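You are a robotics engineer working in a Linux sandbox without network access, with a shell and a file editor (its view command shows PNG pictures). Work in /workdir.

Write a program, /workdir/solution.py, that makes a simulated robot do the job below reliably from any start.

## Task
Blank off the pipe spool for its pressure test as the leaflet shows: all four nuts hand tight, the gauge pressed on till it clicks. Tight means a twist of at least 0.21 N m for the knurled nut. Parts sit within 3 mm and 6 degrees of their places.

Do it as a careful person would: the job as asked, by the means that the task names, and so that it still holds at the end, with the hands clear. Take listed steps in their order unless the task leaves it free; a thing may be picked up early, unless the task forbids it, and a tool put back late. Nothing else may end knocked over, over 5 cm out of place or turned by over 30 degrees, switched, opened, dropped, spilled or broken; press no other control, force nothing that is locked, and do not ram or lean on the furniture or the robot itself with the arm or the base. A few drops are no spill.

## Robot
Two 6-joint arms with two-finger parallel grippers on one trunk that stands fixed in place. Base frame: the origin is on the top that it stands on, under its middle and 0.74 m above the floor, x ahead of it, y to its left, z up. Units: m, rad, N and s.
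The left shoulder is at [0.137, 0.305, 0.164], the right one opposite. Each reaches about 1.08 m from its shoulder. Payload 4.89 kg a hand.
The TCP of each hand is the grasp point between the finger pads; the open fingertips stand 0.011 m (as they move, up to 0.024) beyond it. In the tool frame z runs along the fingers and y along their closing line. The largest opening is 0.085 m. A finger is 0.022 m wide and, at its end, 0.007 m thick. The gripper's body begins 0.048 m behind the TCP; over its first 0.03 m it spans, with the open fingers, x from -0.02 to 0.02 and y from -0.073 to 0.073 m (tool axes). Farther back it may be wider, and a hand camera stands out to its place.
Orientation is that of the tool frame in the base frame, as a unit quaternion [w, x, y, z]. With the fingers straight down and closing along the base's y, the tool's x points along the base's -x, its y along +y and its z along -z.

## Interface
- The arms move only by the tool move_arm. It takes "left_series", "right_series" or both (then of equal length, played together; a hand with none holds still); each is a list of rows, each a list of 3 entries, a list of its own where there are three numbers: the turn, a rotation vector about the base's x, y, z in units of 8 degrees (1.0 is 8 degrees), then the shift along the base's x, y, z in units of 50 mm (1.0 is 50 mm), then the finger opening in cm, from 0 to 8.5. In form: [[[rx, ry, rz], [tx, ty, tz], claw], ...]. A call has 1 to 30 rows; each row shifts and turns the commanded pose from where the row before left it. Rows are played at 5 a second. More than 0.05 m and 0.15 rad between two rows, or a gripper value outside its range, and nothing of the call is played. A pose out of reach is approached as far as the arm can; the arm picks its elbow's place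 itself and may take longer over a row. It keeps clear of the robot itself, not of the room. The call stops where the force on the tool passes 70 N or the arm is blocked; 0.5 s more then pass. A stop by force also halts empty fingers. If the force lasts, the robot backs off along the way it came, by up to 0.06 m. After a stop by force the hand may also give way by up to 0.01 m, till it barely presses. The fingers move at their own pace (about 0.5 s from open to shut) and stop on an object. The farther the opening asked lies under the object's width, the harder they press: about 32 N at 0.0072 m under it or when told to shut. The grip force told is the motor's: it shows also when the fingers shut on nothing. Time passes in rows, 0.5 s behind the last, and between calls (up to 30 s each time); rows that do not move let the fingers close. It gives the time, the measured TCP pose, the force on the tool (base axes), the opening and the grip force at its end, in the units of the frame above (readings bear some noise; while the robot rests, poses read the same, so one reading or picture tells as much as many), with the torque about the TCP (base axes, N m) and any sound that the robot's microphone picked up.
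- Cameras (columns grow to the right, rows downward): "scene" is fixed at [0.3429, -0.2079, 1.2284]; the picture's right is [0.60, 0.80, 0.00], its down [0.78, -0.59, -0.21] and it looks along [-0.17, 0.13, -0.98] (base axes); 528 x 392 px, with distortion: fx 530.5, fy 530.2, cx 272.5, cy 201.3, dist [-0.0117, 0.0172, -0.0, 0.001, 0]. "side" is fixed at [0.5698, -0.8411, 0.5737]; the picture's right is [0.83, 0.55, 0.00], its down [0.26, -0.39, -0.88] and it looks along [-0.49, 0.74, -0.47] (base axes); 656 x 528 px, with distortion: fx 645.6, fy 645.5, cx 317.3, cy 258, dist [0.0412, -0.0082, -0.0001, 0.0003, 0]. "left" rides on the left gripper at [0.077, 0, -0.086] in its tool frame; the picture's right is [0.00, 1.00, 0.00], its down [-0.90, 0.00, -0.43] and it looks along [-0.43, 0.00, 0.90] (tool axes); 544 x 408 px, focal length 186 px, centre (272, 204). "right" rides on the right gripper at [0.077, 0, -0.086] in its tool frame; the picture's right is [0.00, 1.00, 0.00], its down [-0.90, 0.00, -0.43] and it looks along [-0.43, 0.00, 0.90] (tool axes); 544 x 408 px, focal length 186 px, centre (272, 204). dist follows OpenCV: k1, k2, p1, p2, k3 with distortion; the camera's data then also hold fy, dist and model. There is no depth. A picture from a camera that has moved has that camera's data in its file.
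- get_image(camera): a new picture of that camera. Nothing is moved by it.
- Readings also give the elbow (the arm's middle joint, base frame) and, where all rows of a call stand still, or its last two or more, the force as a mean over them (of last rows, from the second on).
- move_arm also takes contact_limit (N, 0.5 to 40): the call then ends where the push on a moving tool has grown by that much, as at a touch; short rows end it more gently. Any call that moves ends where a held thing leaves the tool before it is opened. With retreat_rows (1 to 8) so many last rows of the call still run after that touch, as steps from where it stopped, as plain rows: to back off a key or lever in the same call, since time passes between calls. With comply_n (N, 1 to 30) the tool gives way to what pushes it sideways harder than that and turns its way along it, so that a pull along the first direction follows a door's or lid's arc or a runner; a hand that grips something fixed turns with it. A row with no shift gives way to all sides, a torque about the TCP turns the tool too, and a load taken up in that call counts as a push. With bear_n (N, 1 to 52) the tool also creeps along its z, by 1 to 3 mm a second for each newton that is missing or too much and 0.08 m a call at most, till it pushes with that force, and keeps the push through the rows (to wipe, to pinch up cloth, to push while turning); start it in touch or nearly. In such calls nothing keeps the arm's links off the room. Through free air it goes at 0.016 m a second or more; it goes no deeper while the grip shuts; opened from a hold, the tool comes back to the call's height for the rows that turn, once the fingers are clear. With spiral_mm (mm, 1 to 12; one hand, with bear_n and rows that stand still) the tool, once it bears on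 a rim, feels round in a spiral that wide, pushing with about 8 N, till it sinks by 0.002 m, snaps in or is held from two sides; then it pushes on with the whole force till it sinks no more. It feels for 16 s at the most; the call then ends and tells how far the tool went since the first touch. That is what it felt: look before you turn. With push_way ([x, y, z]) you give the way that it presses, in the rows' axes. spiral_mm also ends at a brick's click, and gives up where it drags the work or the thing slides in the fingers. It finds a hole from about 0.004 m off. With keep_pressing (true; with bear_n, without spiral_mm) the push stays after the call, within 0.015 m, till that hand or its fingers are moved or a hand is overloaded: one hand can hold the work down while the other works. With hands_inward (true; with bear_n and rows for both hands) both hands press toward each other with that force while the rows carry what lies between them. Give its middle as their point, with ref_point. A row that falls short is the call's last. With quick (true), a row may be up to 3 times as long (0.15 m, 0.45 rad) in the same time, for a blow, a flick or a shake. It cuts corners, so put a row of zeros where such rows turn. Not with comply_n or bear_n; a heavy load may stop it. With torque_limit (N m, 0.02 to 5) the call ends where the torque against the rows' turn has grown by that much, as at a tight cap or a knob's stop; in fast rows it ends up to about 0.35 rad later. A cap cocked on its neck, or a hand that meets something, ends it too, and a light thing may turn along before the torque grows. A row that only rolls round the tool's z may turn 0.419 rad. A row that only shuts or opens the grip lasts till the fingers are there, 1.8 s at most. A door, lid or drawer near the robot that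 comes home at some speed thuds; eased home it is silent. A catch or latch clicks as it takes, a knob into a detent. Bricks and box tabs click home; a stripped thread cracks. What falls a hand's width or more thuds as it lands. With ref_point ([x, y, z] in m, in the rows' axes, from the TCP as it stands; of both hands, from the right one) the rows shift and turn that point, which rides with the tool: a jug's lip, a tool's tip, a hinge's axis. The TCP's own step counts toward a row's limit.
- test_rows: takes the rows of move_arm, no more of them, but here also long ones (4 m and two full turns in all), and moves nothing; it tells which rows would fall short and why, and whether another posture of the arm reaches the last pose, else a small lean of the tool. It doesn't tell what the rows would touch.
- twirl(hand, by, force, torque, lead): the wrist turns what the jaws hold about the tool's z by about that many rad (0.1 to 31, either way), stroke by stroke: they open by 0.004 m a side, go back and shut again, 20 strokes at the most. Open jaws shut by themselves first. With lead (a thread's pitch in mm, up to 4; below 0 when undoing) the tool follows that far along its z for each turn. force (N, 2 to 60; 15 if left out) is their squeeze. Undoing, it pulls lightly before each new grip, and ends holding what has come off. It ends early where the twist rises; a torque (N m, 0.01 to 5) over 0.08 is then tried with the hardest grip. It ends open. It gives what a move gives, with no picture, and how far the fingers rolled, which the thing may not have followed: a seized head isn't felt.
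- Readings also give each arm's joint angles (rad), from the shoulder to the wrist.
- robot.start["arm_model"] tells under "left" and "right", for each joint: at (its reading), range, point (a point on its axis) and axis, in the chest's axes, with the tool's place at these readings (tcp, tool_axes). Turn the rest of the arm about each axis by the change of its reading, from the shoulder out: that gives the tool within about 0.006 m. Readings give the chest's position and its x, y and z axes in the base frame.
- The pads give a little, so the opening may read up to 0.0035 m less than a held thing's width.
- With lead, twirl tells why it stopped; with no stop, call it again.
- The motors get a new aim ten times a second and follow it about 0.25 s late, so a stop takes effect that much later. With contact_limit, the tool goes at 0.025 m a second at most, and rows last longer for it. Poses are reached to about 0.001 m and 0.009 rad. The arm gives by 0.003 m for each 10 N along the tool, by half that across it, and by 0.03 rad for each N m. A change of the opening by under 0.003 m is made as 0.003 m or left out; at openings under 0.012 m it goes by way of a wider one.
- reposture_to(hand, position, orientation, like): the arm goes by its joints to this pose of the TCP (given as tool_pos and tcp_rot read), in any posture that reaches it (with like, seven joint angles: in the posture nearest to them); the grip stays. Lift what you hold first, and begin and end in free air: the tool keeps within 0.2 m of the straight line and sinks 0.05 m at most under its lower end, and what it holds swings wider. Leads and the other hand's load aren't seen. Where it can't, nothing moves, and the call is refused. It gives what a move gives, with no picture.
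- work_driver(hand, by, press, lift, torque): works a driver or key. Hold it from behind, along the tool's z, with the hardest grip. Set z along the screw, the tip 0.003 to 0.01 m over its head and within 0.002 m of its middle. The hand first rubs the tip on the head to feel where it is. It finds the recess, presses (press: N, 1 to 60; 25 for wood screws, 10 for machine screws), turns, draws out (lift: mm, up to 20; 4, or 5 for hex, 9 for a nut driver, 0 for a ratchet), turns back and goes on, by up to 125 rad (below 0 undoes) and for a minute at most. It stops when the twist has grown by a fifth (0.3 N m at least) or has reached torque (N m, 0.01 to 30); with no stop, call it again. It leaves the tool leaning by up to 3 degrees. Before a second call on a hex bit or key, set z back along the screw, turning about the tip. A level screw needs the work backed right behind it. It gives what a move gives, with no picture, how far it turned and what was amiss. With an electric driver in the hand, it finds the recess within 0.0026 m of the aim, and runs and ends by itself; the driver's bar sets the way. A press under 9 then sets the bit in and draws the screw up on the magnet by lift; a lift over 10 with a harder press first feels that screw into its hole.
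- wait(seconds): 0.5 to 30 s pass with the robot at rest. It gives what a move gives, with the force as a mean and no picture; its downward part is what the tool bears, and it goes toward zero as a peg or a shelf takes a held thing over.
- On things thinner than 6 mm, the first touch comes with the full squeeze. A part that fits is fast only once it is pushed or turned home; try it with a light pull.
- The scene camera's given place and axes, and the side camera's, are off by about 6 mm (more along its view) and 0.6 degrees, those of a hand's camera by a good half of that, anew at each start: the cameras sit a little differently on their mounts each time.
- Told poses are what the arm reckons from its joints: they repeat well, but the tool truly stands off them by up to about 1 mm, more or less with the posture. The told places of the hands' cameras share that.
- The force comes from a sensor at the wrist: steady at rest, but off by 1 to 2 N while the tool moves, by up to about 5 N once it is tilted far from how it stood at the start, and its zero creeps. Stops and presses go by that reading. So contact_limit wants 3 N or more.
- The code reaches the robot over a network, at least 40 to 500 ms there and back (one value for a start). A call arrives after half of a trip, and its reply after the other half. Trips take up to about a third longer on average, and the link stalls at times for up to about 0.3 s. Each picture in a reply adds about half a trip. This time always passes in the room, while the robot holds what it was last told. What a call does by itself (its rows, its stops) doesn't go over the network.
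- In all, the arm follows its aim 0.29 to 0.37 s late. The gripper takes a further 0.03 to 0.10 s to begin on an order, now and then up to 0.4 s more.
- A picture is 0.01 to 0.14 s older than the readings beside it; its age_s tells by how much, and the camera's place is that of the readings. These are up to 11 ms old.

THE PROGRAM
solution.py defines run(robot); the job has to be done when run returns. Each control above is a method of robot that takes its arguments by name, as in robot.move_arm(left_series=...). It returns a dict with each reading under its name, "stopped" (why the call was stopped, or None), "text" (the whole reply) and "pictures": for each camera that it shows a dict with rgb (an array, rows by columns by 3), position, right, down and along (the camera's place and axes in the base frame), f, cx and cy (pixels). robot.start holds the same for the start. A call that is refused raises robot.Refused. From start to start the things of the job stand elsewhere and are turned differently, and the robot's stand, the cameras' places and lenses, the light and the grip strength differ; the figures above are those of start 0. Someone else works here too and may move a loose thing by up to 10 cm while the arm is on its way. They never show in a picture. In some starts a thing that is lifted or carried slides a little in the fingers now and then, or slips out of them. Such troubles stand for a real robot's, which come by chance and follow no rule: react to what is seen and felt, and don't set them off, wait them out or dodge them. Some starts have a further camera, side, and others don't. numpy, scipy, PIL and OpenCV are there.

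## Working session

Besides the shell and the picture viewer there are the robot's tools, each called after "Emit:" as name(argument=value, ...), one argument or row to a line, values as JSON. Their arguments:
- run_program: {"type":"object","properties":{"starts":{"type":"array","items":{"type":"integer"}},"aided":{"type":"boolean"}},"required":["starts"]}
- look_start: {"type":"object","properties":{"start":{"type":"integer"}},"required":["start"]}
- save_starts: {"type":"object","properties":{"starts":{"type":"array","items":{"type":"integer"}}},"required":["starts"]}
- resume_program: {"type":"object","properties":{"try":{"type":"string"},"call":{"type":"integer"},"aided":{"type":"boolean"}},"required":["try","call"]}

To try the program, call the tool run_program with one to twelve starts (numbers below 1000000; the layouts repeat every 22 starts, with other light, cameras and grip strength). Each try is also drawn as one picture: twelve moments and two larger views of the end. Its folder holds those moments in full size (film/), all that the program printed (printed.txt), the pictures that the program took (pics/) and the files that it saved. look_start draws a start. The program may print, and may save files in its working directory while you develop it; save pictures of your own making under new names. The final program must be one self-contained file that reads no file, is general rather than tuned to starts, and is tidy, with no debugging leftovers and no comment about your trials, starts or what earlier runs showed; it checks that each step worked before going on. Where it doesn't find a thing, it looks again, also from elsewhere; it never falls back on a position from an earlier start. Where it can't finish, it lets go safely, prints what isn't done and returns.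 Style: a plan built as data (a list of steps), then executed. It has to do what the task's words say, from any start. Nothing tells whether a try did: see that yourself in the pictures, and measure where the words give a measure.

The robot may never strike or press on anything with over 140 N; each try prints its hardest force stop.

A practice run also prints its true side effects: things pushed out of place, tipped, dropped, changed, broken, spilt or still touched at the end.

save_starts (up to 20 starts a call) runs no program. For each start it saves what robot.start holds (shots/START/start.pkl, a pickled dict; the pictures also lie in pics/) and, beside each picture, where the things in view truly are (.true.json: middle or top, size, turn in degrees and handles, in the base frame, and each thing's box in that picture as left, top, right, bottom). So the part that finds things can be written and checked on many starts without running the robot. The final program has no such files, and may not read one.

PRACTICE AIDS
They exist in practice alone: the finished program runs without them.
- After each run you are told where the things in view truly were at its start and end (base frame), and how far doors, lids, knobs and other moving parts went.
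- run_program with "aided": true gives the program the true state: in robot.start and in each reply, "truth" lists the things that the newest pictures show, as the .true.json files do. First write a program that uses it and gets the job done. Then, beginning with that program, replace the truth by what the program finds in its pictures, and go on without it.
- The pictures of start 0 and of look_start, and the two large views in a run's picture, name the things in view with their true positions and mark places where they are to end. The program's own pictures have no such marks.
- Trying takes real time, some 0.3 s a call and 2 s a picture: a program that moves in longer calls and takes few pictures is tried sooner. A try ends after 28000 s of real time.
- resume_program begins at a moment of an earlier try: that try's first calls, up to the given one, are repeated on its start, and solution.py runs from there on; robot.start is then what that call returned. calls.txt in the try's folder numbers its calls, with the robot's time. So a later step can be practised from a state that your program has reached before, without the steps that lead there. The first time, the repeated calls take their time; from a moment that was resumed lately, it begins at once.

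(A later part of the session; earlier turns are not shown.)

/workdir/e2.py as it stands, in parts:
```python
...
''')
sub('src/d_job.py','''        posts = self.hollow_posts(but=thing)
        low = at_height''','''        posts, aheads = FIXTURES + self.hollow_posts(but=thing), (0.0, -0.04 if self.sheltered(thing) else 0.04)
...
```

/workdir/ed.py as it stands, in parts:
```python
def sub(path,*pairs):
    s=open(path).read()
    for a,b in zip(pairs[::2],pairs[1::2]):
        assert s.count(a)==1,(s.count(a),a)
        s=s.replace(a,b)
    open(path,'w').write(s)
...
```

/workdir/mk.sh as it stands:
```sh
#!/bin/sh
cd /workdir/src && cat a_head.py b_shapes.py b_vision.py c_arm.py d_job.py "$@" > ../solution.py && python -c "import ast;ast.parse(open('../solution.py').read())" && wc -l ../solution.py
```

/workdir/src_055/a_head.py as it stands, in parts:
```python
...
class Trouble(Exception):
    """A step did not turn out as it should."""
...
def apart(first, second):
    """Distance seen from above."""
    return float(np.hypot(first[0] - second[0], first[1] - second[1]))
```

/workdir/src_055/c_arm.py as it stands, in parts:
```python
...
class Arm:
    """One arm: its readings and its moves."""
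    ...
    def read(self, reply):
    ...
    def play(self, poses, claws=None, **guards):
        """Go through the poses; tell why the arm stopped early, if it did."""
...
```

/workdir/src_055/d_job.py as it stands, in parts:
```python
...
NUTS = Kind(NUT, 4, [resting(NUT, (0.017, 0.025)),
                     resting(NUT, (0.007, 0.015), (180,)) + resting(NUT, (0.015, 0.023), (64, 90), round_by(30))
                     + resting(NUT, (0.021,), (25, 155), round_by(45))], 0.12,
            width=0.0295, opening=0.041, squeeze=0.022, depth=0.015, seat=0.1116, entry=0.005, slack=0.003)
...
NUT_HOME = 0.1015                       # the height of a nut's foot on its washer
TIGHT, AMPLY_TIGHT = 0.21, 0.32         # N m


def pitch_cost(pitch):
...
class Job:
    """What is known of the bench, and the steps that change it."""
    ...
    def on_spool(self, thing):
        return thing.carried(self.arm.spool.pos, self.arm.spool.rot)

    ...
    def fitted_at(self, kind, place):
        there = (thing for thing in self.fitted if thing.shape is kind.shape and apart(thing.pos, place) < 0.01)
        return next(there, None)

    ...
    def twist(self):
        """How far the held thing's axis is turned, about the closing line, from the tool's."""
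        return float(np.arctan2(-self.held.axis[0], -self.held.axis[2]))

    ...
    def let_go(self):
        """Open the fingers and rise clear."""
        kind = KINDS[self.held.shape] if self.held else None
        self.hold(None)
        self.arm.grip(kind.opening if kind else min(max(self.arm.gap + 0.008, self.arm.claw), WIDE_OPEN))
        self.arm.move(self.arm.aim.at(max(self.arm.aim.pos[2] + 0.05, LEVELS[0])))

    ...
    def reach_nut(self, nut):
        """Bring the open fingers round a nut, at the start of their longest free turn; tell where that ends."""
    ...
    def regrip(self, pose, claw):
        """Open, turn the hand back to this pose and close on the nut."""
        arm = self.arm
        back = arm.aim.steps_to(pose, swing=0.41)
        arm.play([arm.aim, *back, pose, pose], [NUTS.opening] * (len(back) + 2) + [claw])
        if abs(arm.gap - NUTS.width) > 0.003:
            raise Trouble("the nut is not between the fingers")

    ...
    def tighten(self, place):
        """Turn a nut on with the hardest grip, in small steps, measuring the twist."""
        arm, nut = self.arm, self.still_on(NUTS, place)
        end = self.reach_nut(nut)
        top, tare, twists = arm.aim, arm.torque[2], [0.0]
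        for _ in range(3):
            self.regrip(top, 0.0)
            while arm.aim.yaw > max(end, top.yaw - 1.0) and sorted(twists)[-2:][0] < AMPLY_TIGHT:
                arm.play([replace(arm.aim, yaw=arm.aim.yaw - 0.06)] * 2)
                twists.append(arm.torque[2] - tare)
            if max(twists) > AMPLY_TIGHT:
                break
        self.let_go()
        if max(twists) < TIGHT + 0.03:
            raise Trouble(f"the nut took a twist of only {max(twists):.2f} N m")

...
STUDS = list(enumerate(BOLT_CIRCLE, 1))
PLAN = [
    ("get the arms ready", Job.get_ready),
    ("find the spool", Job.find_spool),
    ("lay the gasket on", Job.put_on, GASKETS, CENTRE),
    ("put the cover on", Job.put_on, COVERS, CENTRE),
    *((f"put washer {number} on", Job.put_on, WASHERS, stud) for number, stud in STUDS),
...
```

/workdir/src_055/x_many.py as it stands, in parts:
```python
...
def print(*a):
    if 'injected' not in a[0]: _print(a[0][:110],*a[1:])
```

```bash
cd /workdir; ./mk.sh; grep -l -i "twist" runs/*/say.txt runs/*/printed.txt 2>/dev/null | tr '\n' ' ' | cut -c1-1500; echo; cat src/x_dev.py | head -90; cat res.sh src/x_res.py
```

```text
1700 ../solution.py
runs/008_start13/printed.txt runs/057_start124/printed.txt runs/057_start125/printed.txt 



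# ---- development logging (not part of the final program)
import pickle, time, traceback
LOG=[]; T0=time.time(); STATE={'clock':0,'truth':None,'step':''}
def say(*x):
    open('say.txt','a').write(' '.join(map(str,['%4.0f/%4.0f'%(STATE['clock'],time.time()-T0),*[np.round(v,4) if isinstance(v,(float,np.ndarray)) else v for v in x]]))+'\n')
def ds(t): return '%s(%.4f %.4f %.4f t%.0f y%.0f s%.2f)'%(t.shape.name,*t.middle,np.degrees(t.tilt),np.degrees(t.yaw),t.score)
def truth_of(t):
    L=[u for u in STATE['truth'] or [] if t.shape.name in u['name']]
    if not L: return ''
    u=min(L,key=lambda u:np.linalg.norm(u['centre']-t.middle)); c={'gasket':.0015,'cover':.023,'washer':.0025,'nut':.012,'gauge':.051}.get(t.shape.name,0)
    return 'err %s true tilt %s yaw %s'%(np.round((t.pos+c*t.axis-u['centre'])*1000,1),u['tilt'],u['yaw'])
_read=Arm.read
def read(s,r):
    _read(s,r); STATE['clock']=r['clock']
    for l in s.text.split('\n'):
        if 'heard' in l: say('   ',l[:100])
Arm.read=read
def look(s):
    r=s.robot.get_image(camera=s.side); p=r['pictures'][s.side]; STATE['truth']=r.get('truth')
    hand=hand_balls(s.gap); hand[:,:3]=s.pose.pos+hand[:,:3]@s.pose.rot.T
    LOG.append(dict(tag=STATE['step'],side=s.side,cam={k:v for k,v in p.items() if k!='rgb'},sum=int(p['rgb'].astype(int).sum()),pos=s.pose.pos,rot=s.pose.rot,gap=s.gap,truth=STATE['truth'],lens=s.lens,
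        spool=s.spool and (s.spool.pos,s.spool.rot)))
    pickle.dump(LOG,open('log.pkl','wb'))
    return View(p,s.lens,hand)
Arm.look=look
def hook(cls,name,after):
    f=getattr(cls,name)
    def g(s,*a,**k):
        t=time.process_time(); r=f(s,*a,**k); after(s,r,time.process_time()-t,*a,**k); return r
    setattr(cls,name,g)
def pz(p): return '%s y%.2f l%.0f'%(np.round(p.pos,4),p.yaw,np.degrees(p.lean@heading(p.yaw+TAU/4)))
hook(Job,'scan',lambda s,r,dt,*a,**k:say('  scan #%d %.1fs'%(len(LOG)-1,dt),*[ds(t) for t in r]))
hook(Job,'close_up',lambda s,r,dt,*a:say('  close',ds(r),truth_of(r)))
hook(Job,'watch_held',lambda s,r,dt:say('  held #%d'%(len(LOG)-1),np.round(s.held.middle*1000,1),'tw %.0f s%.2f'%(np.degrees(s.twist()),s.held.score),truth_of(s.held.carried(s.arm.pose.pos,s.arm.pose.rot))))
hook(Arm,'feel',lambda s,r,dt,h,*l:say('  feel',h,r,pz(s.pose),s.force))
hook(Arm,'wiggle',lambda s,r,dt,*l:say('  wiggle',l,pz(s.pose),s.force))
hook(Arm,'grip',lambda s,r,dt,c:say('  grip',c,s.gap))
hook(Job,'shows',lambda s,r,dt,g:say('  shows #%d'%(len(LOG)-1),r,ds(STATE['nudged']),truth_of(g)))
hook(Job,'regrip',lambda s,r,dt,*a:None)
_nudged=nudged
def nudged(*a):
    STATE['nudged']=_nudged(*a); return STATE['nudged']
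_cal=calibrate
def calibrate(*a):
    r=_cal(*a); say('  calib',r[0]*1000,ds(r[1])); return r
_play=Arm.play
def play(s,poses,claws=None,**g):
    r=_play(s,poses,claws,**g)
    if 'torque_limit' in g: say('  stroke',pz(s.pose),s.force,s.torque[2],r and r[:60])
    elif STATE['step'].startswith('tighten') and len(poses)==2 and s.claw==0: say('  tw',s.pose.yaw,s.torque[2],s.force)
    elif STATE['step'].startswith('press') and len(poses)==2 and s.claw==0: say('  push',s.pose.pos[2],s.force)
    return r
Arm.play=play
_attempt=attempt
def attempt(job,title,action,*d):
    STATE['step']=title; say(title)
    def act(*a):
        try: action(*a)
        except Exception as e:
            say('!! '+repr(e)[:200],'@',[f.name for f in traceback.extract_tb(e.__traceback__) if f.name not in('g','act')],pz(job.arm.pose)); raise
    r=_attempt(job,title,act,*d)
    if title.startswith('see which'): say('  nipple',job.nipple)
    return r
hook(Arm,'slide',lambda s,r,dt,w:say('  slide',w,pz(s.pose),s.pose.lean,s.force,s.text[:80].replace('\n',' ')))
hook(Job,'drag',lambda s,r,dt,*a:say('  dragged %.1fs'%dt,r))
hook(Job,'fish_out',lambda s,r,dt,*a:say('  fished %.1fs'%dt,r))
#!/bin/sh
# res.sh START "python code"
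cd /workdir && python - "$1" "$2" <<'P'
import sys,pickle,glob
f=glob.glob(f'shots/{sys.argv[1]}/start.pkl')
m=pickle.load(open(f[0],'rb'))['arm_model'] if f else None
open('src/x_tmp.py','w').write(f'\nMODEL={m!r}\n{sys.argv[2]}\n')
P
./mk.sh x_dev.py x_res.py x_tmp.py

_init=Job.__init__
def init(s,robot):
    if 'arm_model' not in robot.start:
        say('no model'); robot.start['arm_model']=MODEL
    _init(s,robot)
    s.arm,s.other=sorted((s.arm,s.other),key=lambda a:abs(a.pose.pos[1])+abs(a.pose.pos[0]-.15))
    s.fitted=[Thing(k.shape,at_height(p,z or k.seat)) for k,p,z in FITTED]
    s.arm.spool=Thing(SPOOL,np.array(SPOOL_AT),score=1.0)
Job.__init__=init
SPOOL_AT=(.15,.08,0)
def fit_list(w,n):
    return [(GASKETS,CENTRE,0),(COVERS,CENTRE,0)]+[(WASHERS,p,0) for p in BOLT_CIRCLE[:w]]+[(NUTS,p,NUT_HOME) for p in BOLT_CIRCLE[:n]]
def only(*titles):
    PLAN[:]=[('up',Job.let_go)]+[p for p in PLAN if p[0] in ('find the spool',*titles)]
```

```bash
cd /workdir; cat runs/008_start13/printed.txt | cut -c1-220 | grep -i -n "twist\|tw \|twirl" | head -12; f=$(grep -l "  tw " runs/*/say.txt | tail -3); for x in $f; do echo $x; grep -A12 "tighten nut 1" $x | cut -c1-110 | grep -v feel; done; cat > t_tw.py <<'E'
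import glob,re,numpy as np
seqs=[]
for f in glob.glob('runs/0[2-5]*/say.txt'):
    cur=None
    for l in open(f):
        if 'tighten nut' in l and '!!' not in l: cur=[]; seqs.append(cur)
        elif '  tw ' in l and cur is not None: cur.append(float(l.split('tw ')[1].split()[1]))
seqs=[s for s in seqs if s]
print(len(seqs),np.bincount([len(s) for s in seqs]))
for s in seqs[::12]: print(np.round(s,2))
E
python t_tw.py
```

```text
65:twirl 259.9 [0.1856, 0.1155, 0.1432] [-0.003, 0.951, 0.309, -0.001] F [0.0, -0.1, 0.7] T [0.03, 0.0, 0.04] gap 0.0446 0.0  ['fingers rolled: 2.007', 'strokes: 3']
67:twirl 289.2 [0.1858, 0.1157, 0.1416] [0.0, 0.949, 0.314, 0.005] F [-0.4, -0.3, 0.5] T [0.06, -0.06, 0.04] gap 0.0446 0.0  ['fingers rolled: 6.283', 'strokes: 3']
69:twirl 342.1 [0.1853, 0.1153, 0.1375] [0.001, 0.827, 0.562, 0.004] F [-0.3, 0.1, 0.3] T [0.01, -0.09, 0.03] gap 0.0443 0.0  ['fingers rolled: 12.008', 'strokes: 5']
71:twirl 407.2 [0.1857, 0.1153, 0.1333] [-0.004, 0.995, -0.097, 0.004] F [-0.3, -0.3, 0.5] T [0.04, -0.06, 0.04] gap 0.0443 0.1  ['fingers rolled: 17.104', 'strokes: 6']
73:twirl 430.1 [0.1857, 0.1152, 0.1332] [0.0, 0.4, 0.916, 0.0] F [-0.6, 0.0, -0.1] T [0.03, -0.09, 0.02] gap 0.0443 0.0 the twist at the wrist rose to the torque asked for ['fingers rolled: 0.401', 'strokes: 2', 'stopped: t
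runs/036_start73/say.txt
1305/1285 tighten nut 1
1317/1297   tw 3.6451 0.15 [ 0.6 -0.1  0.9]
1318/1300   tw 3.5932 0.24 [ 0.6 -0.3  0.8]
1319/1302   tw 3.534 0.29 [-0.1 -1.   0.5]
1320/1304   tw 3.4791 0.35 [ 0.3 -2.   1.3]
1322/1307   tw 3.4144 0.48 [1.  1.4 0.3]
1323/1309   tw 3.362 0.55 [0.5 0.6 0.2]
1324/1311   grip 0.0371 0.0371
1325/1312 tighten nut 2
1335/1320   tw 3.7509 0.23 [-0.2  0.4  0.4]
1337/1322   tw 3.6946 0.51 [0.7 1.7 0.2]
runs/037_start58/say.txt
 916/ 889 tighten nut 1
 926/ 897   tw 3.5485 0.16 [0.3 3.3 2.2]
 927/ 899   tw 3.4893 0.17 [0.3 3.3 3. ]
 928/ 901   tw 3.4285 0.22 [-0.4 -0.5  3.8]
 930/ 903   tw 3.3722 0.29 [-0.4 -0.3  3.3]
 931/ 905   tw 3.3077 0.24 [-0.4 -0.8  1. ]
 932/ 907   tw 3.2517 0.21 [ 0.3 -0.6  0.3]
 933/ 909   tw 3.1876 0.17 [ 0.3 -1.3  0.5]
 934/ 910   tw 3.1236 0.14 [ 0.2 -0.7  1.3]
 935/ 912   tw 3.0656 0.07 [-1.5 -1.   1.2]
 936/ 914   tw 3.0055 0.16 [-0.7 -0.5  0.6]
 937/ 916   tw 2.9512 0.31 [ 0.4 -0.7  0.1]
runs/037_start59/say.txt
1165/1048 tighten nut 1
1179/1061   tw 1.8474 0.14 [ 0.3 -0.1  0.4]
1180/1065   tw 1.7905 0.38 [1.6 0.  0.4]
1181/1069   tw 1.735 0.46 [-0.2  1.   1.8]
1183/1070   grip 0.0372 0.0376
1184/1071 tighten nut 2
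1196/1082   tw 1.5482 0.25 [0.7 1.2 3.3]
1198/1085   tw 1.493 0.28 [-0.1  0.5  3.5]
1199/1089   tw 1.4307 0.32 [0.1 1.2 3.3]
1200/1092   tw 1.3667 0.34 [0.5 0.9 0.6]
1202/1096   tw 1.307 0.29 [3.8 1.1 0.3]
176 [ 0  0 12 20 17 18 28 10 21 13 12  7  8  2  4  1  3]
[0.15 0.3  0.43]
[0.12 0.05 0.05 0.18 0.44 0.37]
[0.15 0.24 0.29 0.35 0.48 0.55]
[0.15 0.21 0.38 0.44]
[0.25 0.24 0.16 0.12 0.19 0.43 0.44]
[ 0.2   0.16  0.13 -0.05  0.33  0.4   0.45]
[ 0.04  0.06  0.08  0.12  0.18  0.12  0.09 -0.01  0.16  0.27  0.35  0.39]
[ 0.24  0.22  0.12  0.08 -0.05  0.3   0.45  0.38]
[0.25 0.22 0.37 0.45]
[0.42 0.25 0.26 0.23 0.21 0.4 ]
[0.21 0.14 0.05 0.28 0.49 0.4 ]
[0.25 0.34 0.28 0.2  0.2  0.16 0.11 0.15 0.36]
[0.39 0.5 ]
[0.14 0.38 0.46]
[0.3  0.46 0.4 ]
```

```bash
cd /workdir; cat > src/x_tmp.py <<'E'


def true_yaw(job, place):
    at = job.on_spool(job.fitted_at(NUTS, place)).pos
    things = job.robot.get_image(camera=job.arm.side)["truth"]
    things = things["things"] if isinstance(things, dict) else things
    return next((t["yaw"] for t in things if "nut" in t["name"] and apart(t["centre"], at) < 0.01), None)


def by_twirl(job, place, *torques):
    arm = job.arm
    for torque in torques:
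        job.reach_nut(job.fitted_at(NUTS, place))
        before = true_yaw(job, place)
        r = job.robot.twirl(hand=arm.side, by=0.8, force=60, torque=torque, lead=0.01)
        arm.read(r); arm.aim = arm.pose; arm.claw = arm.gap
        print(" twirl", torque, before, "->", true_yaw(job, place), [l[:70] for l in r["text"].split("\n") if l.startswith(("fingers rolled", "stopped", "twist", "strokes")) or "heard" in l])
        job.let_go()


def mine(job, place):
    arm, nut = job.arm, job.fitted_at(NUTS, place)
    end = job.reach_nut(nut)
    top, tare, twists, log = arm.aim, arm.torque[2], [0.0], [true_yaw(job, place)]
    for _ in range(3):
        job.regrip(top, 0.0)
        while arm.aim.yaw > max(end, top.yaw - 1.0) and sorted(twists)[-2:][0] < AMPLY_TIGHT:
            arm.play([replace(arm.aim, yaw=arm.aim.yaw - 0.06)] * 2)
            twists.append(arm.torque[2] - tare)
            log.append("%.2f:%s" % (twists[-1], true_yaw(job, place)))
        if max(twists) > AMPLY_TIGHT:
            break
    rest = []
    for _ in range(5):
        r = job.robot.wait(seconds=0.5); arm.read(r); rest.append(round(float(arm.torque[2] - tare), 2))
    print(" mine", *log, "rest", rest, "grip", r[arm.side + "_grip_force"])
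    job.let_go()
    print("  after", true_yaw(job, place))


a, b = STUDS[0][1], STUDS[1][1]
PLAN[:] = [s for s in PLAN if s[0] in ("get the arms ready", "find the spool", "lay the gasket on", "put the cover on",
    "put washer 1 on", "put washer 2 on", "put nut 1 on", "put nut 2 on", "run nut 1 down", "run nut 2 down")] + [
    ("a", mine, a), ("b", by_twirl, a, 0.25, 0.35, 0.5),
    ("c", by_twirl, b, 0.12, 0.21, 0.3), ("d", mine, b)]
ATTEMPTS = 4
E
./mk.sh x_tmp.py
```

```text
1746 ../solution.py
```

Emit:
run_program(
  starts=[125,129,130,134],
  aided=true,
)

```text
start 125: the program ran to its end; ended at 843 s after 457 calls; force stops 0; side effects: none; picture: runs/058_start125/film.png
truly, at the start (base frame, m): fibre gasket middle [0.216, 0.299, 0.018], turned -93.0 degrees; test cover middle [0.034, 0.252, 0.023], turned -117.0 degrees; thick washer middle [0.073, -0.087, 0.021], turned -90.0 degrees; thick washer middle [0.073, -0.149, 0.021], turned -90.0 degrees; thick washer middle [0.073, -0.211, 0.021], turned -90.0 degrees; thick washer middle [0.073, -0.273, 0.021], turned -90.0 degrees; knurled nut middle [0.135, -0.094, 0.02], turned -84.0 degrees; knurled nut middle [0.123, -0.146, 0.02], turned -86.0 degrees; knurled nut middle [0.133, -0.202, 0.02], turned -65.0 degrees; knurled nut middle [0.132, -0.264, 0.02], turned -78.0 degrees; pressure gauge middle [0.199, -0.15, 0.059], turned -90.0 degrees; leaflet middle [0.39, -0.047, 0.133], turned -91.0 degrees
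truly, at the end (base frame, m): fibre gasket middle [0.151, 0.08, 0.082], turned -94.0 degrees; test cover middle [0.15, 0.081, 0.107], turned -90.0 degrees; thick washer middle [0.185, 0.115, 0.098], turned -8.0 degrees; thick washer middle [0.115, 0.045, 0.098], turned 103.0 degrees; thick washer middle [0.073, -0.211, 0.021], turned -90.0 degrees; thick washer middle [0.073, -0.273, 0.021], turned -90.0 degrees; knurled nut middle [0.185, 0.115, 0.113], turned -162.0 degrees; knurled nut middle [0.115, 0.045, 0.113], turned -19.0 degrees; knurled nut middle [0.133, -0.202, 0.02], turned -65.0 degrees; knurled nut middle [0.132, -0.264, 0.02], turned -78.0 degrees; pressure gauge middle [0.199, -0.15, 0.059], turned -90.0 degrees; leaflet middle [0.39, -0.047, 0.133], turned -91.0 degrees
 mine -156.0 0.07:-156.0 -0.02:-156.0 0.21:-156.0 0.32:-158.0 0.41:-160.0 rest [0.14, 0.13, 0.19, 0.14, 0.18] grip 37.7
  after -161.0
 twirl 0.25 -161.0 -> -162.0 ['fingers rolled: 0.279', 'strokes: 2', 'stopped: the twist at the wrist rose to the torque asked for']
 twirl 0.35 -162.0 -> -158.0 ['fingers rolled: 0.192', 'strokes: 2', 'stopped: the twist at the wrist rose to the torque asked for']
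 twirl 0.5 -158.0 -> -162.0 ['fingers rolled: 0.803', 'strokes: 1']
 twirl 0.12 3.0 -> -2.0 ['fingers rolled: 0.0', 'strokes: 2', 'stopped: the twist at the wrist rose to the torque asked for']
 twirl 0.21 -2.0 -> -15.0 ['fingers rolled: 0.454', 'strokes: 2', 'stopped: the twist at the wrist rose to the torque asked for']
 twirl 0.3 -15.0 -> -17.0 ['fingers rolled: 0.0', 'strokes: 2', 'stopped: the twist at the wrist rose to the torque asked for']
 mine -17.0 0.18:-17.0 0.44:-18.0 0.46:-18.0 rest [0.26, 0.15, 0.29, 0.31, 0.11] grip 38.0
  after -19.0
Done.

start 129: the program ran to its end; ended at 861 s after 485 calls; force stops 0; side effects: none; picture: runs/058_start129/film.png
truly, at the start (base frame, m): fibre gasket middle [0.031, -0.284, 0.018], turned 89.0 degrees; test cover middle [0.266, -0.254, 0.023], turned 88.0 degrees; thick washer middle [0.177, 0.087, 0.021], turned 90.0 degrees; thick washer middle [0.177, 0.149, 0.021], turned 90.0 degrees; thick washer middle [0.177, 0.211, 0.021], turned 90.0 degrees; thick washer middle [0.177, 0.273, 0.021], turned 90.0 degrees; knurled nut middle [0.104, 0.097, 0.02], turned 93.0 degrees; knurled nut middle [0.128, 0.162, 0.02], turned 101.0 degrees; knurled nut middle [0.118, 0.215, 0.02], turned 77.0 degrees; knurled nut middle [0.085, 0.27, 0.02], turned 99.0 degrees; pressure gauge middle [0.051, 0.15, 0.059], turned 90.0 degrees
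truly, at the end (base frame, m): fibre gasket middle [0.1, -0.08, 0.082], turned 82.0 degrees; test cover middle [0.1, -0.08, 0.107], turned 90.0 degrees; thick washer middle [0.136, -0.045, 0.098], turned -11.0 degrees; thick washer middle [0.065, -0.115, 0.098], turned -15.0 degrees; thick washer middle [0.177, 0.211, 0.021], turned 90.0 degrees; thick washer middle [0.177, 0.273, 0.021], turned 90.0 degrees; knurled nut middle [0.135, -0.045, 0.113], turned 154.0 degrees; knurled nut middle [0.065, -0.115, 0.113], turned -6.0 degrees; knurled nut middle [0.118, 0.215, 0.02], turned 77.0 degrees; knurled nut middle [0.085, 0.27, 0.02], turned 99.0 degrees; pressure gauge middle [0.051, 0.15, 0.059], turned 90.0 degrees; leaflet middle [-0.241, -0.181, 0.133], turned 78.0 degrees
put the cover on: the cover is not where it was
 mine 165.0 0.26:163.0 0.31:161.0 0.30:159.0 0.47:156.0 0.46:155.0 rest [0.29, 0.25, 0.25, 0.28, 0.25] grip 35.0
  after 155.0
 twirl 0.25 155.0 -> 155.0 ['fingers rolled: 0.0', 'strokes: 2', 'stopped: the twist at the wrist rose to the torque asked for']
 twirl 0.35 155.0 -> 155.0 ['fingers rolled: 0.14', 'strokes: 2', 'stopped: the twist at the wrist rose to the torque asked for']
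 twirl 0.5 155.0 -> 154.0 ['fingers rolled: 0.803', 'strokes: 1']
 twirl 0.12 14.0 -> 20.0 ['fingers rolled: 0.0', 'strokes: 2', 'stopped: the twist at the wrist rose to the torque asked for']
 twirl 0.21 20.0 -> 5.0 ['fingers rolled: 0.14', 'strokes: 2', 'stopped: the twist at the wrist rose to the torque asked for']
 twirl 0.3 5.0 -> -5.0 ['fingers rolled: 0.454', 'strokes: 2', 'stopped: the twist at the wrist rose to the torque asked for']
 mine -5.0 0.49:-5.0 0.38:-6.0 rest [0.22, 0.2, 0.01, 0.22, 0.04] grip 34.9
  after -6.0
Done.

start 130: the program ran to its end; ended at 877 s after 560 calls; force stops 0; side effects: none; picture: runs/058_start130/film.png
truly, at the start (base frame, m): fibre gasket middle [0.215, 0.293, 0.018], turned -97.0 degrees; test cover middle [0.028, 0.191, 0.023], turned -73.0 degrees; thick washer middle [0.073, -0.087, 0.021], turned -90.0 degrees; thick washer middle [0.073, -0.149, 0.021], turned -90.0 degrees; thick washer middle [0.073, -0.211, 0.021], turned -90.0 degrees; thick washer middle [0.073, -0.273, 0.021], turned -90.0 degrees; knurled nut middle [0.127, -0.097, 0.02], turned -87.0 degrees; knurled nut middle [0.147, -0.146, 0.02], turned -93.0 degrees; knurled nut middle [0.19, -0.229, 0.02], turned -72.0 degrees; knurled nut middle [0.122, -0.243, 0.02], turned -87.0 degrees; pressure gauge middle [0.199, -0.15, 0.059], turned -90.0 degrees; leaflet middle [0.43, 0.178, 0.133], turned -85.0 degrees
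truly, at the end (base frame, m): fibre gasket middle [0.15, 0.079, 0.082], turned -99.0 degrees; test cover middle [0.15, 0.081, 0.107], turned -91.0 degrees; thick washer middle [0.185, 0.116, 0.098], turned -8.0 degrees; thick washer middle [0.115, 0.045, 0.098], turned 67.0 degrees; thick washer middle [0.073, -0.211, 0.021], turned -90.0 degrees; thick washer middle [0.073, -0.273, 0.021], turned -90.0 degrees; knurled nut middle [0.185, 0.115, 0.113], turned 168.0 degrees; knurled nut middle [0.115, 0.045, 0.113], turned -62.0 degrees; knurled nut middle [0.19, -0.229, 0.02], turned -72.0 degrees; knurled nut middle [0.122, -0.243, 0.02], turned -87.0 degrees; pressure gauge middle [0.199, -0.15, 0.059], turned -90.0 degrees; leaflet middle [0.43, 0.178, 0.133], turned -85.0 degrees
put washer 2 on: the left arm was held up: stopped in row 19 (left hand): the held thing left the tool; the commanded pose is now the measured one
put washer 2 on: the left arm was held up: stopped in row 3 (left hand): the held thing left the tool; the commanded pose is now the measured one
 mine 174.0 0.20:174.0 0.06:174.0 0.37:174.0 0.39:172.0 rest [0.14, 0.1, 0.25, 0.24, 0.26] grip 43.1
  after 172.0
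 twirl 0.25 172.0 -> 179.0 ['fingers rolled: 0.0', 'strokes: 2', 'stopped: the twist at the wrist rose to the torque asked for']
 twirl 0.35 179.0 -> 172.0 ['fingers rolled: 0.14', 'strokes: 2', 'stopped: the twist at the wrist rose to the torque asked for']
 twirl 0.5 172.0 -> 168.0 ['fingers rolled: 0.279', 'strokes: 2', 'stopped: the twist at the wrist rose to the torque asked for']
 twirl 0.12 -44.0 -> -52.0 ['fingers rolled: 0.0', 'strokes: 2', 'stopped: the twist at the wrist rose to the torque asked for']
 twirl 0.21 -52.0 -> -51.0 ['fingers rolled: 0.017', 'strokes: 2', 'stopped: the twist at the wrist rose to the torque asked for']
 twirl 0.3 -51.0 -> -55.0 ['fingers rolled: 0.017', 'strokes: 2', 'stopped: the twist at the wrist rose to the torque asked for']
 mine -55.0 0.23:-55.0 0.14:-56.0 0.15:-56.0 0.31:-57.0 0.41:-59.0 0.41:-62.0 rest [0.29, 0.23, 0.18, 0.01, 0.17] grip 43.1
  after -62.0
Done.

start 134: the program ran to its end; ended at 793 s after 465 calls; force stops 0; side effects: none; picture: runs/058_start134/film.png
truly, at the start (base frame, m): fibre gasket middle [0.089, -0.286, 0.018], turned 90.0 degrees; test cover middle [0.255, -0.262, 0.023], turned 118.0 degrees; thick washer middle [0.227, 0.087, 0.021], turned 90.0 degrees; thick washer middle [0.227, 0.149, 0.021], turned 90.0 degrees; thick washer middle [0.186, 0.218, 0.011], turned 111.0 degrees; thick washer middle [0.227, 0.273, 0.021], turned 90.0 degrees; knurled nut middle [0.147, 0.102, 0.02], turned 89.0 degrees; knurled nut middle [0.161, 0.164, 0.02], turned 90.0 degrees; knurled nut middle [0.127, 0.223, 0.02], turned 89.0 degrees; knurled nut middle [0.15, 0.271, 0.02], turned 86.0 degrees; pressure gauge middle [0.101, 0.15, 0.059], turned 90.0 degrees
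truly, at the end (base frame, m): fibre gasket middle [0.15, -0.08, 0.082], turned 89.0 degrees; test cover middle [0.151, -0.081, 0.107], turned 90.0 degrees; thick washer middle [0.186, -0.045, 0.098], turned 36.0 degrees; thick washer middle [0.115, -0.116, 0.098], turned -176.0 degrees; thick washer middle [0.186, 0.218, 0.011], turned 111.0 degrees; thick washer middle [0.227, 0.273, 0.021], turned 90.0 degrees; knurled nut middle [0.185, -0.045, 0.113], turned 144.0 degrees; knurled nut middle [0.115, -0.115, 0.113], turned -77.0 degrees; knurled nut middle [0.127, 0.223, 0.02], turned 89.0 degrees; knurled nut middle [0.15, 0.271, 0.02], turned 86.0 degrees; pressure gauge middle [0.101, 0.15, 0.059], turned 90.0 degrees; leaflet middle [-0.192, -0.017, 0.133], turned 83.0 degrees
 mine 147.0 0.15:147.0 0.07:146.0 0.04:146.0 0.17:146.0 0.40:146.0 0.42:145.0 rest [0.22, 0.14, 0.18, 0.1, 0.19] grip 29.1
  after 145.0
 twirl 0.25 145.0 -> 144.0 ['fingers rolled: 0.262', 'strokes: 2', 'stopped: the twist at the wrist rose to the torque asked for']
 twirl 0.35 144.0 -> 144.0 ['fingers rolled: 0.297', 'strokes: 2', 'stopped: the twist at the wrist rose to the torque asked for']
 twirl 0.5 144.0 -> 144.0 ['fingers rolled: 0.803', 'strokes: 1']
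 twirl 0.12 -62.0 -> -60.0 ['fingers rolled: 0.0', 'strokes: 2', 'stopped: the twist at the wrist rose to the torque asked for']
 twirl 0.21 -60.0 -> -65.0 ['fingers rolled: 0.0', 'strokes: 2', 'stopped: the twist at the wrist rose to the torque asked for']
 twirl 0.3 -65.0 -> -70.0 ['fingers rolled: 0.314', 'strokes: 2', 'stopped: the twist at the wrist rose to the torque asked for']
 mine -70.0 0.15:-70.0 0.20:-71.0 0.17:-71.0 0.08:-71.0 0.04:-71.0 0.07:-71.0 0.27:-72.0 0.36:-74.0 0.39:-76.0 rest [0.16, 0.21, 0.19, 0.14, 0.11] grip 28.7
  after -77.0
Done.
```

```bash
cd /workdir; python - <<'E'
from ed import sub
sub('src/d_job.py','''        """Turn a nut on with the hardest grip, in small steps, measuring the twist."""
''','''        """Turn a nut on with the hardest grip, in small steps, till the pads slide over its ribs; measure the twist."""
''','''            while arm.aim.yaw > max(end, top.yaw - 1.0) and sorted(twists)[-2:][0] < AMPLY_TIGHT:
                arm.play([replace(arm.aim, yaw=arm.aim.yaw - 0.06)] * 2)
                twists.append(arm.torque[2] - tare)
            if max(twists) > AMPLY_TIGHT:
                break
        self.let_go()
        if max(twists) < TIGHT + 0.03:
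            raise Trouble(f"the nut took a twist of only {max(twists):.2f} N m")
''','''            while arm.aim.yaw > max(end, top.yaw - 1.3) and (top.yaw - arm.aim.yaw < RIB or twists[-1] < AMPLY_TIGHT):
                arm.play([replace(arm.aim, yaw=arm.aim.yaw - 0.06)] * 2)
                twists.append(arm.torque[2] - tare)
            borne = sorted(twists)[-2]      # one reading alone may be a jolt
            if borne > AMPLY_TIGHT:
                break
        self.let_go()
        if borne < TIGHT + 0.03:
            raise Trouble(f"the nut took a twist of only {borne:.2f} N m")
''','''TIGHT, AMPLY_TIGHT = 0.21, 0.32         # N m
''','''TIGHT, AMPLY_TIGHT = 0.21, 0.32         # N m
RIB = 0.57                              # within this turn, sliding pads catch on a rib of the nut
''')
E
cat > src/x_tmp.py <<'E'


def true_yaw(job, place):
    at = job.on_spool(job.fitted_at(NUTS, place)).pos
    things = job.robot.get_image(camera=job.arm.side)["truth"]
    things = things["things"] if isinstance(things, dict) else things
    return next((int(t["yaw"]) for t in things if "nut" in t["name"] and apart(t["centre"], at) < 0.01), None)


S = {"job": None}
_play = Arm.play
def play(arm, poses, claws=None, **g):
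    r = _play(arm, poses, claws, **g)
    if "heard" in arm.text and S["job"]:
        print("SOUND", arm.text[arm.text.index("heard"):][:40])
    if S["job"] and len(poses) == 2 and arm.claw == 0:
        S["tw"].append(float(arm.torque[2]))
        if S["old"] is None and sorted([0] + S["tw"])[-2] >= AMPLY_TIGHT:
            S["old"] = (len(S["tw"]), true_yaw(S["job"], S["place"]))
    return r
Arm.play = play


def spied(job, place):
    S.update(job=job, place=place, tw=[], old=None)
    try:
        Job.tighten(job, place)
    finally:
        S["job"] = None
    end = true_yaw(job, place)
    print(" old stop", S["old"], "end", (len(S["tw"]), end), "top", np.round(sorted(S["tw"])[-2:], 2), "last %.2f" % S["tw"][-1])


PLAN[:] = [(s[0], spied, s[2]) if s[1] is Job.tighten else s for s in PLAN]
E
./mk.sh x_tmp.py; awk 'length>120' src/d_job.py
```

```text
1736 ../solution.py
```

Emit:
run_program(
  starts=[130,134,300,301,302,303,304,305],
  aided=true,
)

```text
start 130: the program ran to its end; ended at 1098 s after 697 calls; force stops 0; side effects: none; picture: runs/059_start130/film.png
truly, at the start (base frame, m): fibre gasket middle [0.215, 0.293, 0.018], turned -97.0 degrees; test cover middle [0.028, 0.191, 0.023], turned -73.0 degrees; thick washer middle [0.073, -0.087, 0.021], turned -90.0 degrees; thick washer middle [0.073, -0.149, 0.021], turned -90.0 degrees; thick washer middle [0.073, -0.211, 0.021], turned -90.0 degrees; thick washer middle [0.073, -0.273, 0.021], turned -90.0 degrees; knurled nut middle [0.127, -0.097, 0.02], turned -87.0 degrees; knurled nut middle [0.147, -0.146, 0.02], turned -93.0 degrees; knurled nut middle [0.19, -0.229, 0.02], turned -72.0 degrees; knurled nut middle [0.122, -0.243, 0.02], turned -87.0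 degrees; pressure gauge middle [0.199, -0.15, 0.059], turned -90.0 degrees; leaflet middle [0.43, 0.178, 0.133], turned -85.0 degrees
truly, at the end (base frame, m): fibre gasket middle [0.15, 0.08, 0.082], turned -108.0 degrees; test cover middle [0.15, 0.081, 0.107], turned -90.0 degrees; thick washer middle [0.185, 0.116, 0.098], turned -8.0 degrees; thick washer middle [0.114, 0.045, 0.098], turned 89.0 degrees; thick washer middle [0.115, 0.115, 0.098], turned -85.0 degrees; thick washer middle [0.185, 0.045, 0.098], turned 179.0 degrees; knurled nut middle [0.185, 0.115, 0.113], turned -168.0 degrees; knurled nut middle [0.115, 0.045, 0.113], turned -68.0 degrees; knurled nut middle [0.115, 0.115, 0.113], turned 155.0 degrees; knurled nut middle [0.185, 0.045, 0.113], turned -116.0 degrees; pressure gauge middle [0.15, 0.081, 0.165], turned -90.0 degrees; leaflet middle [0.43, 0.178, 0.133], turned -85.0 degrees
lay the gasket on: the right arm was held up: stopped in row 8 (right hand): the held thing left the tool; the commanded pose is now the measured one
 old stop (6, -164) end (10, -168) top [0.52 0.62] last 0.39
 old stop (7, -64) end (10, -68) top [0.58 0.66] last 0.48
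 old stop (6, 159) end (10, 155) top [0.56 0.67] last 0.45
 old stop (7, -113) end (10, -116) top [0.51 0.65] last 0.51
Done.

start 134: the program ran to its end; ended at 1302 s after 782 calls; force stops 0; side effects: none; picture: runs/059_start134/film.png
truly, at the start (base frame, m): fibre gasket middle [0.089, -0.286, 0.018], turned 90.0 degrees; test cover middle [0.255, -0.262, 0.023], turned 118.0 degrees; thick washer middle [0.227, 0.087, 0.021], turned 90.0 degrees; thick washer middle [0.227, 0.149, 0.021], turned 90.0 degrees; thick washer middle [0.186, 0.218, 0.011], turned 111.0 degrees; thick washer middle [0.227, 0.273, 0.021], turned 90.0 degrees; knurled nut middle [0.147, 0.102, 0.02], turned 89.0 degrees; knurled nut middle [0.161, 0.164, 0.02], turned 90.0 degrees; knurled nut middle [0.127, 0.223, 0.02], turned 89.0 degrees; knurled nut middle [0.15, 0.271, 0.02], turned 86.0 degrees; pressure gauge middle [0.101, 0.15, 0.059], turned 90.0 degrees
truly, at the end (base frame, m): fibre gasket middle [0.149, -0.08, 0.082], turned 85.0 degrees; test cover middle [0.151, -0.08, 0.107], turned 89.0 degrees; thick washer middle [0.186, -0.045, 0.098], turned 36.0 degrees; thick washer middle [0.115, -0.116, 0.098], turned 179.0 degrees; thick washer middle [0.116, -0.045, 0.098], turned 58.0 degrees; thick washer middle [0.186, -0.115, 0.098], turned -92.0 degrees; knurled nut middle [0.185, -0.045, 0.113], turned 139.0 degrees; knurled nut middle [0.115, -0.045, 0.113], turned -138.0 degrees; knurled nut middle [0.115, -0.115, 0.113], turned -99.0 degrees; knurled nut middle [0.185, -0.115, 0.113], turned 8.0 degrees; pressure gauge middle [0.151, -0.08, 0.165], turned 89.0 degrees; leaflet middle [-0.192, -0.017, 0.133], turned 83.0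 degrees
put the cover on: the cover is not where it was
put nut 2 on: the right arm was held up: stopped in row 5 (right hand): the held thing left the tool; the commanded pose is now the measured one
put nut 3 on: the right arm was held up: stopped in row 6 (right hand): the held thing left the tool; the commanded pose is now the measured one
 old stop (7, 140) end (16, 139) top [0.44 0.52] last 0.52
 old stop (5, -94) end (15, -99) top [0.5  0.55] last 0.50
 old stop (3, -136) end (13, -138) top [0.45 0.49] last 0.45
 old stop (7, 12) end (10, 8) top [0.46 0.46] last 0.40
Done.

start 300: the program ran to its end; ended at 1102 s after 689 calls; force stops 0; side effects: none; picture: runs/059_start300/film.png
truly, at the start (base frame, m): fibre gasket middle [0.085, -0.29, 0.018], turned 90.0 degrees; test cover middle [0.279, -0.276, 0.023], turned 71.0 degrees; thick washer middle [0.206, 0.092, 0.016], turned 80.0 degrees; thick washer middle [0.227, 0.149, 0.021], turned 90.0 degrees; thick washer middle [0.227, 0.211, 0.021], turned 90.0 degrees; thick washer middle [0.206, 0.267, 0.016], turned 103.0 degrees; knurled nut middle [0.147, 0.101, 0.02], turned 96.0 degrees; knurled nut middle [0.18, 0.165, 0.02], turned 94.0 degrees; knurled nut middle [0.116, 0.255, 0.02], turned 74.0 degrees; knurled nut middle [0.169, 0.215, 0.02], turned 98.0 degrees; pressure gauge middle [0.101, 0.15, 0.059], turned 90.0 degrees
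truly, at the end (base frame, m): fibre gasket middle [0.15, -0.08, 0.082], turned 90.0 degrees; test cover middle [0.15, -0.081, 0.107], turned 90.0 degrees; thick washer middle [0.185, -0.045, 0.098], turned -70.0 degrees; thick washer middle [0.115, -0.115, 0.098], turned -1.0 degrees; thick washer middle [0.115, -0.044, 0.098], turned 66.0 degrees; thick washer middle [0.186, -0.115, 0.098], turned 58.0 degrees; knurled nut middle [0.185, -0.045, 0.113], turned 146.0 degrees; knurled nut middle [0.115, -0.115, 0.113], turned -8.0 degrees; knurled nut middle [0.185, -0.115, 0.113], turned 20.0 degrees; knurled nut middle [0.115, -0.045, 0.113], turned -136.0 degrees; pressure gauge middle [0.15, -0.081, 0.165], turned 91.0 degrees; leaflet middle [-0.186, -0.067, 0.133], turned 98.0 degrees
 old stop (5, 147) end (14, 145) top [0.4  0.41] last 0.41
 old stop (6, -6) end (15, -8) top [0.36 0.46] last 0.34
 old stop (5, -136) end (12, -136) top [0.37 0.42] last 0.42
 old stop (18, 22) end (27, 20) top [0.4  0.46] last 0.39
Done.

start 301: the program ran to its end; ended at 1262 s after 713 calls; force stops 0; side effects: none; picture: runs/059_start301/film.png
truly, at the start (base frame, m): fibre gasket middle [0.216, 0.299, 0.018], turned -93.0 degrees; test cover middle [0.034, 0.252, 0.023], turned -117.0 degrees; thick washer middle [0.073, -0.087, 0.021], turned -90.0 degrees; thick washer middle [0.073, -0.149, 0.021], turned -90.0 degrees; thick washer middle [0.073, -0.211, 0.021], turned -90.0 degrees; thick washer middle [0.073, -0.273, 0.021], turned -90.0 degrees; knurled nut middle [0.135, -0.094, 0.02], turned -84.0 degrees; knurled nut middle [0.123, -0.146, 0.02], turned -86.0 degrees; knurled nut middle [0.133, -0.202, 0.02], turned -65.0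 degrees; knurled nut middle [0.132, -0.264, 0.02], turned -78.0 degrees; pressure gauge middle [0.199, -0.15, 0.059], turned -90.0 degrees; leaflet middle [0.39, -0.047, 0.133], turned -91.0 degrees
truly, at the end (base frame, m): fibre gasket middle [0.15, 0.079, 0.082], turned -93.0 degrees; test cover middle [0.15, 0.081, 0.107], turned -90.0 degrees; thick washer middle [0.186, 0.115, 0.098], turned -8.0 degrees; thick washer middle [0.115, 0.045, 0.098], turned 103.0 degrees; thick washer middle [0.115, 0.116, 0.098], turned 180.0 degrees; thick washer middle [0.185, 0.044, 0.098], turned -165.0 degrees; knurled nut middle [0.185, 0.115, 0.113], turned -145.0 degrees; knurled nut middle [0.115, 0.045, 0.113], turned -16.0 degrees; knurled nut middle [0.115, 0.115, 0.113], turned -172.0 degrees; knurled nut middle [0.185, 0.045, 0.113], turned -54.0 degrees; pressure gauge middle [0.15, 0.081, 0.165], turned -91.0 degrees; leaflet middle [0.39, -0.047, 0.133], turned -91.0 degrees
put nut 1 on: the fingers did not get the nut
 old stop (9, -144) end (10, -145) top [0.37 0.48] last 0.37
 old stop (10, -16) end (10, -16) top [0.33 0.38] last 0.38
 old stop (6, -170) end (16, -172) top [0.43 0.44] last 0.43
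 old stop (7, -52) end (16, -54) top [0.36 0.36] last 0.36
Done.

start 302: the program ran to its end; ended at 1171 s after 708 calls; force stops 0; side effects: none; picture: runs/059_start302/film.png
truly, at the start (base frame, m): fibre gasket middle [0.035, -0.29, 0.018], turned 90.0 degrees; test cover middle [0.199, -0.308, 0.023], turned 110.0 degrees; thick washer middle [0.155, 0.093, 0.016], turned 91.0 degrees; thick washer middle [0.157, 0.152, 0.016], turned 88.0 degrees; thick washer middle [0.177, 0.211, 0.021], turned 90.0 degrees; thick washer middle [0.156, 0.27, 0.016], turned 90.0 degrees; knurled nut middle [0.107, 0.091, 0.02], turned 100.0 degrees; knurled nut middle [0.109, 0.141, 0.02], turned 92.0 degrees; knurled nut middle [0.058, 0.246, 0.02], turned 107.0 degrees; knurled nut middle [0.11, 0.227, 0.02], turned 93.0 degrees; pressure gauge middle [0.051, 0.15, 0.059], turned 90.0 degrees
truly, at the end (base frame, m): fibre gasket middle [0.1, -0.079, 0.082], turned 83.0 degrees; test cover middle [0.099, -0.081, 0.107], turned 179.0 degrees; thick washer middle [0.136, -0.045, 0.098], turned -55.0 degrees; thick washer middle [0.065, -0.115, 0.098], turned -32.0 degrees; thick washer middle [0.065, -0.044, 0.098], turned -37.0 degrees; thick washer middle [0.135, -0.115, 0.098], turned 36.0 degrees; knurled nut middle [0.135, -0.045, 0.113], turned 165.0 degrees; knurled nut middle [0.065, -0.115, 0.113], turned -52.0 degrees; knurled nut middle [0.135, -0.115, 0.113], turned 75.0 degrees; knurled nut middle [0.065, -0.045, 0.113], turned -91.0 degrees; pressure gauge middle [0.099, -0.081, 0.165], turned 90.0 degrees; leaflet middle [-0.235, -0.038, 0.133], turned 99.0 degrees
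put nut 3 on: the fingers did not get the nut
 old stop (10, 165) end (10, 165) top [0.36 0.51] last 0.51
 old stop (4, -47) end (13, -52) top [0.45 0.54] last 0.35
 old stop (8, -87) end (10, -91) top [0.54 0.58] last 0.54
 old stop (7, 80) end (10, 75) top [0.55 0.58] last 0.54
Done.

start 303: the program ran to its end; ended at 1198 s after 701 calls; force stops 0; side effects: none; picture: runs/059_start303/film.png
truly, at the start (base frame, m): fibre gasket middle [0.217, 0.284, 0.018], turned -86.0 degrees; test cover middle [0.009, 0.273, 0.023], turned -103.0 degrees; thick washer middle [0.073, -0.087, 0.021], turned -90.0 degrees; thick washer middle [0.073, -0.149, 0.021], turned -90.0 degrees; thick washer middle [0.073, -0.211, 0.021], turned -90.0 degrees; thick washer middle [0.073, -0.273, 0.021], turned -90.0 degrees; knurled nut middle [0.129, -0.102, 0.02], turned -99.0 degrees; knurled nut middle [0.142, -0.159, 0.02], turned -92.0 degrees; knurled nut middle [0.187, -0.234, 0.02], turned -106.0 degrees; knurled nut middle [0.129, -0.265, 0.02], turned -63.0 degrees; pressure gauge middle [0.199, -0.15, 0.059], turned -90.0 degrees; leaflet middle [0.449, -0.018, 0.133], turned -108.0 degrees
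truly, at the end (base frame, m): fibre gasket middle [0.151, 0.079, 0.082], turned -87.0 degrees; test cover middle [0.151, 0.08, 0.107], turned -90.0 degrees; thick washer middle [0.185, 0.115, 0.098], turned -7.0 degrees; thick washer middle [0.116, 0.045, 0.098], turned 89.0 degrees; thick washer middle [0.115, 0.115, 0.098], turned 172.0 degrees; thick washer middle [0.186, 0.044, 0.098], turned -163.0 degrees; knurled nut middle [0.185, 0.115, 0.113], turned 169.0 degrees; knurled nut middle [0.115, 0.045, 0.113], turned -64.0 degrees; knurled nut middle [0.115, 0.115, 0.113], turned 133.0 degrees; knurled nut middle [0.185, 0.045, 0.113], turned 16.0 degrees; pressure gauge middle [0.151, 0.08, 0.165], turned -89.0 degrees; leaflet middle [0.449, -0.018, 0.133], turned -108.0 degrees
 old stop (6, 170) end (14, 169) top [0.38 0.4 ] last 0.38
 old stop (6, -61) end (15, -64) top [0.39 0.42] last 0.33
 old stop (19, 134) end (27, 133) top [0.35 0.4 ] last 0.35
 old stop (14, 20) end (24, 16) top [0.37 0.39] last 0.39
Done.

start 304: the program ran to its end; ended at 5195 s after 2119 calls; force stops 0; side effects: spool nut3 on the floor; picture: runs/059_start304/film.png
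truly, at the start (base frame, m): fibre gasket middle [0.213, 0.294, 0.018], turned -95.0 degrees; test cover middle [0.018, 0.282, 0.023], turned -105.0 degrees; thick washer middle [0.073, -0.087, 0.021], turned -90.0 degrees; thick washer middle [0.073, -0.149, 0.021], turned -90.0 degrees; thick washer middle [0.073, -0.211, 0.021], turned -90.0 degrees; thick washer middle [0.073, -0.273, 0.021], turned -90.0 degrees; knurled nut middle [0.127, -0.092, 0.02], turned -104.0 degrees; knurled nut middle [0.126, -0.15, 0.02], turned -89.0 degrees; knurled nut middle [0.135, -0.216, 0.02], turned -96.0 degrees; knurled nut middle [0.172, -0.267, 0.02], turned -89.0 degrees; pressure gauge middle [0.199, -0.15, 0.059], turned -90.0 degrees; leaflet middle [0.453, 0.087, 0.133], turned -96.0 degrees
truly, at the end (base frame, m): fibre gasket middle [0.15, 0.079, 0.083], turned -95.0 degrees; test cover middle [0.15, 0.081, 0.107], turned -90.0 degrees; thick washer middle [0.185, 0.116, 0.098], turned -7.0 degrees; thick washer middle [0.115, 0.045, 0.099], turned 104.0 degrees; thick washer middle [0.115, 0.116, 0.098], turned -173.0 degrees; thick washer middle [0.185, 0.045, 0.099], turned 137.0 degrees; knurled nut middle [0.185, 0.115, 0.113], turned -180.0 degrees; knurled nut middle [0.115, 0.045, 0.113], turned -8.0 degrees; knurled nut middle [0.115, 0.115, 0.113], turned 157.0 degrees; knurled nut middle [-1.691, -1.601, -0.725], turned 49.0 degrees; pressure gauge middle [0.199, -0.15, 0.059], turned -90.0 degrees; leaflet middle [0.453, 0.087, 0.133], turned -96.0 degrees
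put nut 4 on: the fingers did not get the nut
put nut 4 on: the left arm was held up: stopped in row 14 (left hand): the held thing left the tool; the commanded pose is now the measured one
put nut 4 on: no loose nut is in view
put nut 4 on: no loose nut is in view
put nut 4 on: no loose nut is in view
put nut 4 on: no loose nut is in view
put nut 4 on: no loose nut is in view
put nut 4 on: no loose nut is in view
put nut 4 on: no loose nut is in view
put nut 4 on: no loose nut is in view
Not done: put nut 4 on; run nut 4 down; tighten nut 1; tighten nut 2; tighten nut 3; tighten nut 4; see which way the gauge is to face; set the gauge on; press the gauge home

start 305: the program ran to its end; ended at 1180 s after 700 calls; force stops 0; side effects: none; picture: runs/059_start305/film.png
truly, at the start (base frame, m): fibre gasket middle [0.031, -0.284, 0.018], turned 89.0 degrees; test cover middle [0.266, -0.254, 0.023], turned 88.0 degrees; thick washer middle [0.177, 0.087, 0.021], turned 90.0 degrees; thick washer middle [0.177, 0.149, 0.021], turned 90.0 degrees; thick washer middle [0.177, 0.211, 0.021], turned 90.0 degrees; thick washer middle [0.177, 0.273, 0.021], turned 90.0 degrees; knurled nut middle [0.105, 0.097, 0.02], turned 93.0 degrees; knurled nut middle [0.128, 0.162, 0.02], turned 100.0 degrees; knurled nut middle [0.118, 0.215, 0.02], turned 77.0 degrees; knurled nut middle [0.085, 0.27, 0.02], turned 99.0 degrees; pressure gauge middle [0.051, 0.15, 0.059], turned 90.0 degrees
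truly, at the end (base frame, m): fibre gasket middle [0.1, -0.081, 0.082], turned 81.0 degrees; test cover middle [0.1, -0.081, 0.107], turned 89.0 degrees; thick washer middle [0.136, -0.045, 0.098], turned -12.0 degrees; thick washer middle [0.064, -0.115, 0.098], turned -17.0 degrees; thick washer middle [0.064, -0.045, 0.098], turned -24.0 degrees; thick washer middle [0.136, -0.116, 0.098], turned -129.0 degrees; knurled nut middle [0.135, -0.045, 0.113], turned 142.0 degrees; knurled nut middle [0.065, -0.115, 0.113], turned -21.0 degrees; knurled nut middle [0.065, -0.045, 0.113], turned 179.0 degrees; knurled nut middle [0.135, -0.115, 0.113], turned 89.0 degrees; pressure gauge middle [0.1, -0.081, 0.165], turned 90.0 degrees; leaflet middle [-0.241, -0.181, 0.133], turned 78.0 degrees
 old stop (8, 143) end (10, 141) top [0.4  0.45] last 0.31
 old stop (16, -18) end (26, -22) top [0.44 0.47] last 0.44
 old stop (10, 179) end (10, 179) top [0.43 0.46] last 0.46
 old stop (15, 92) end (25, 89) top [0.44 0.49] last 0.44
Done.
```

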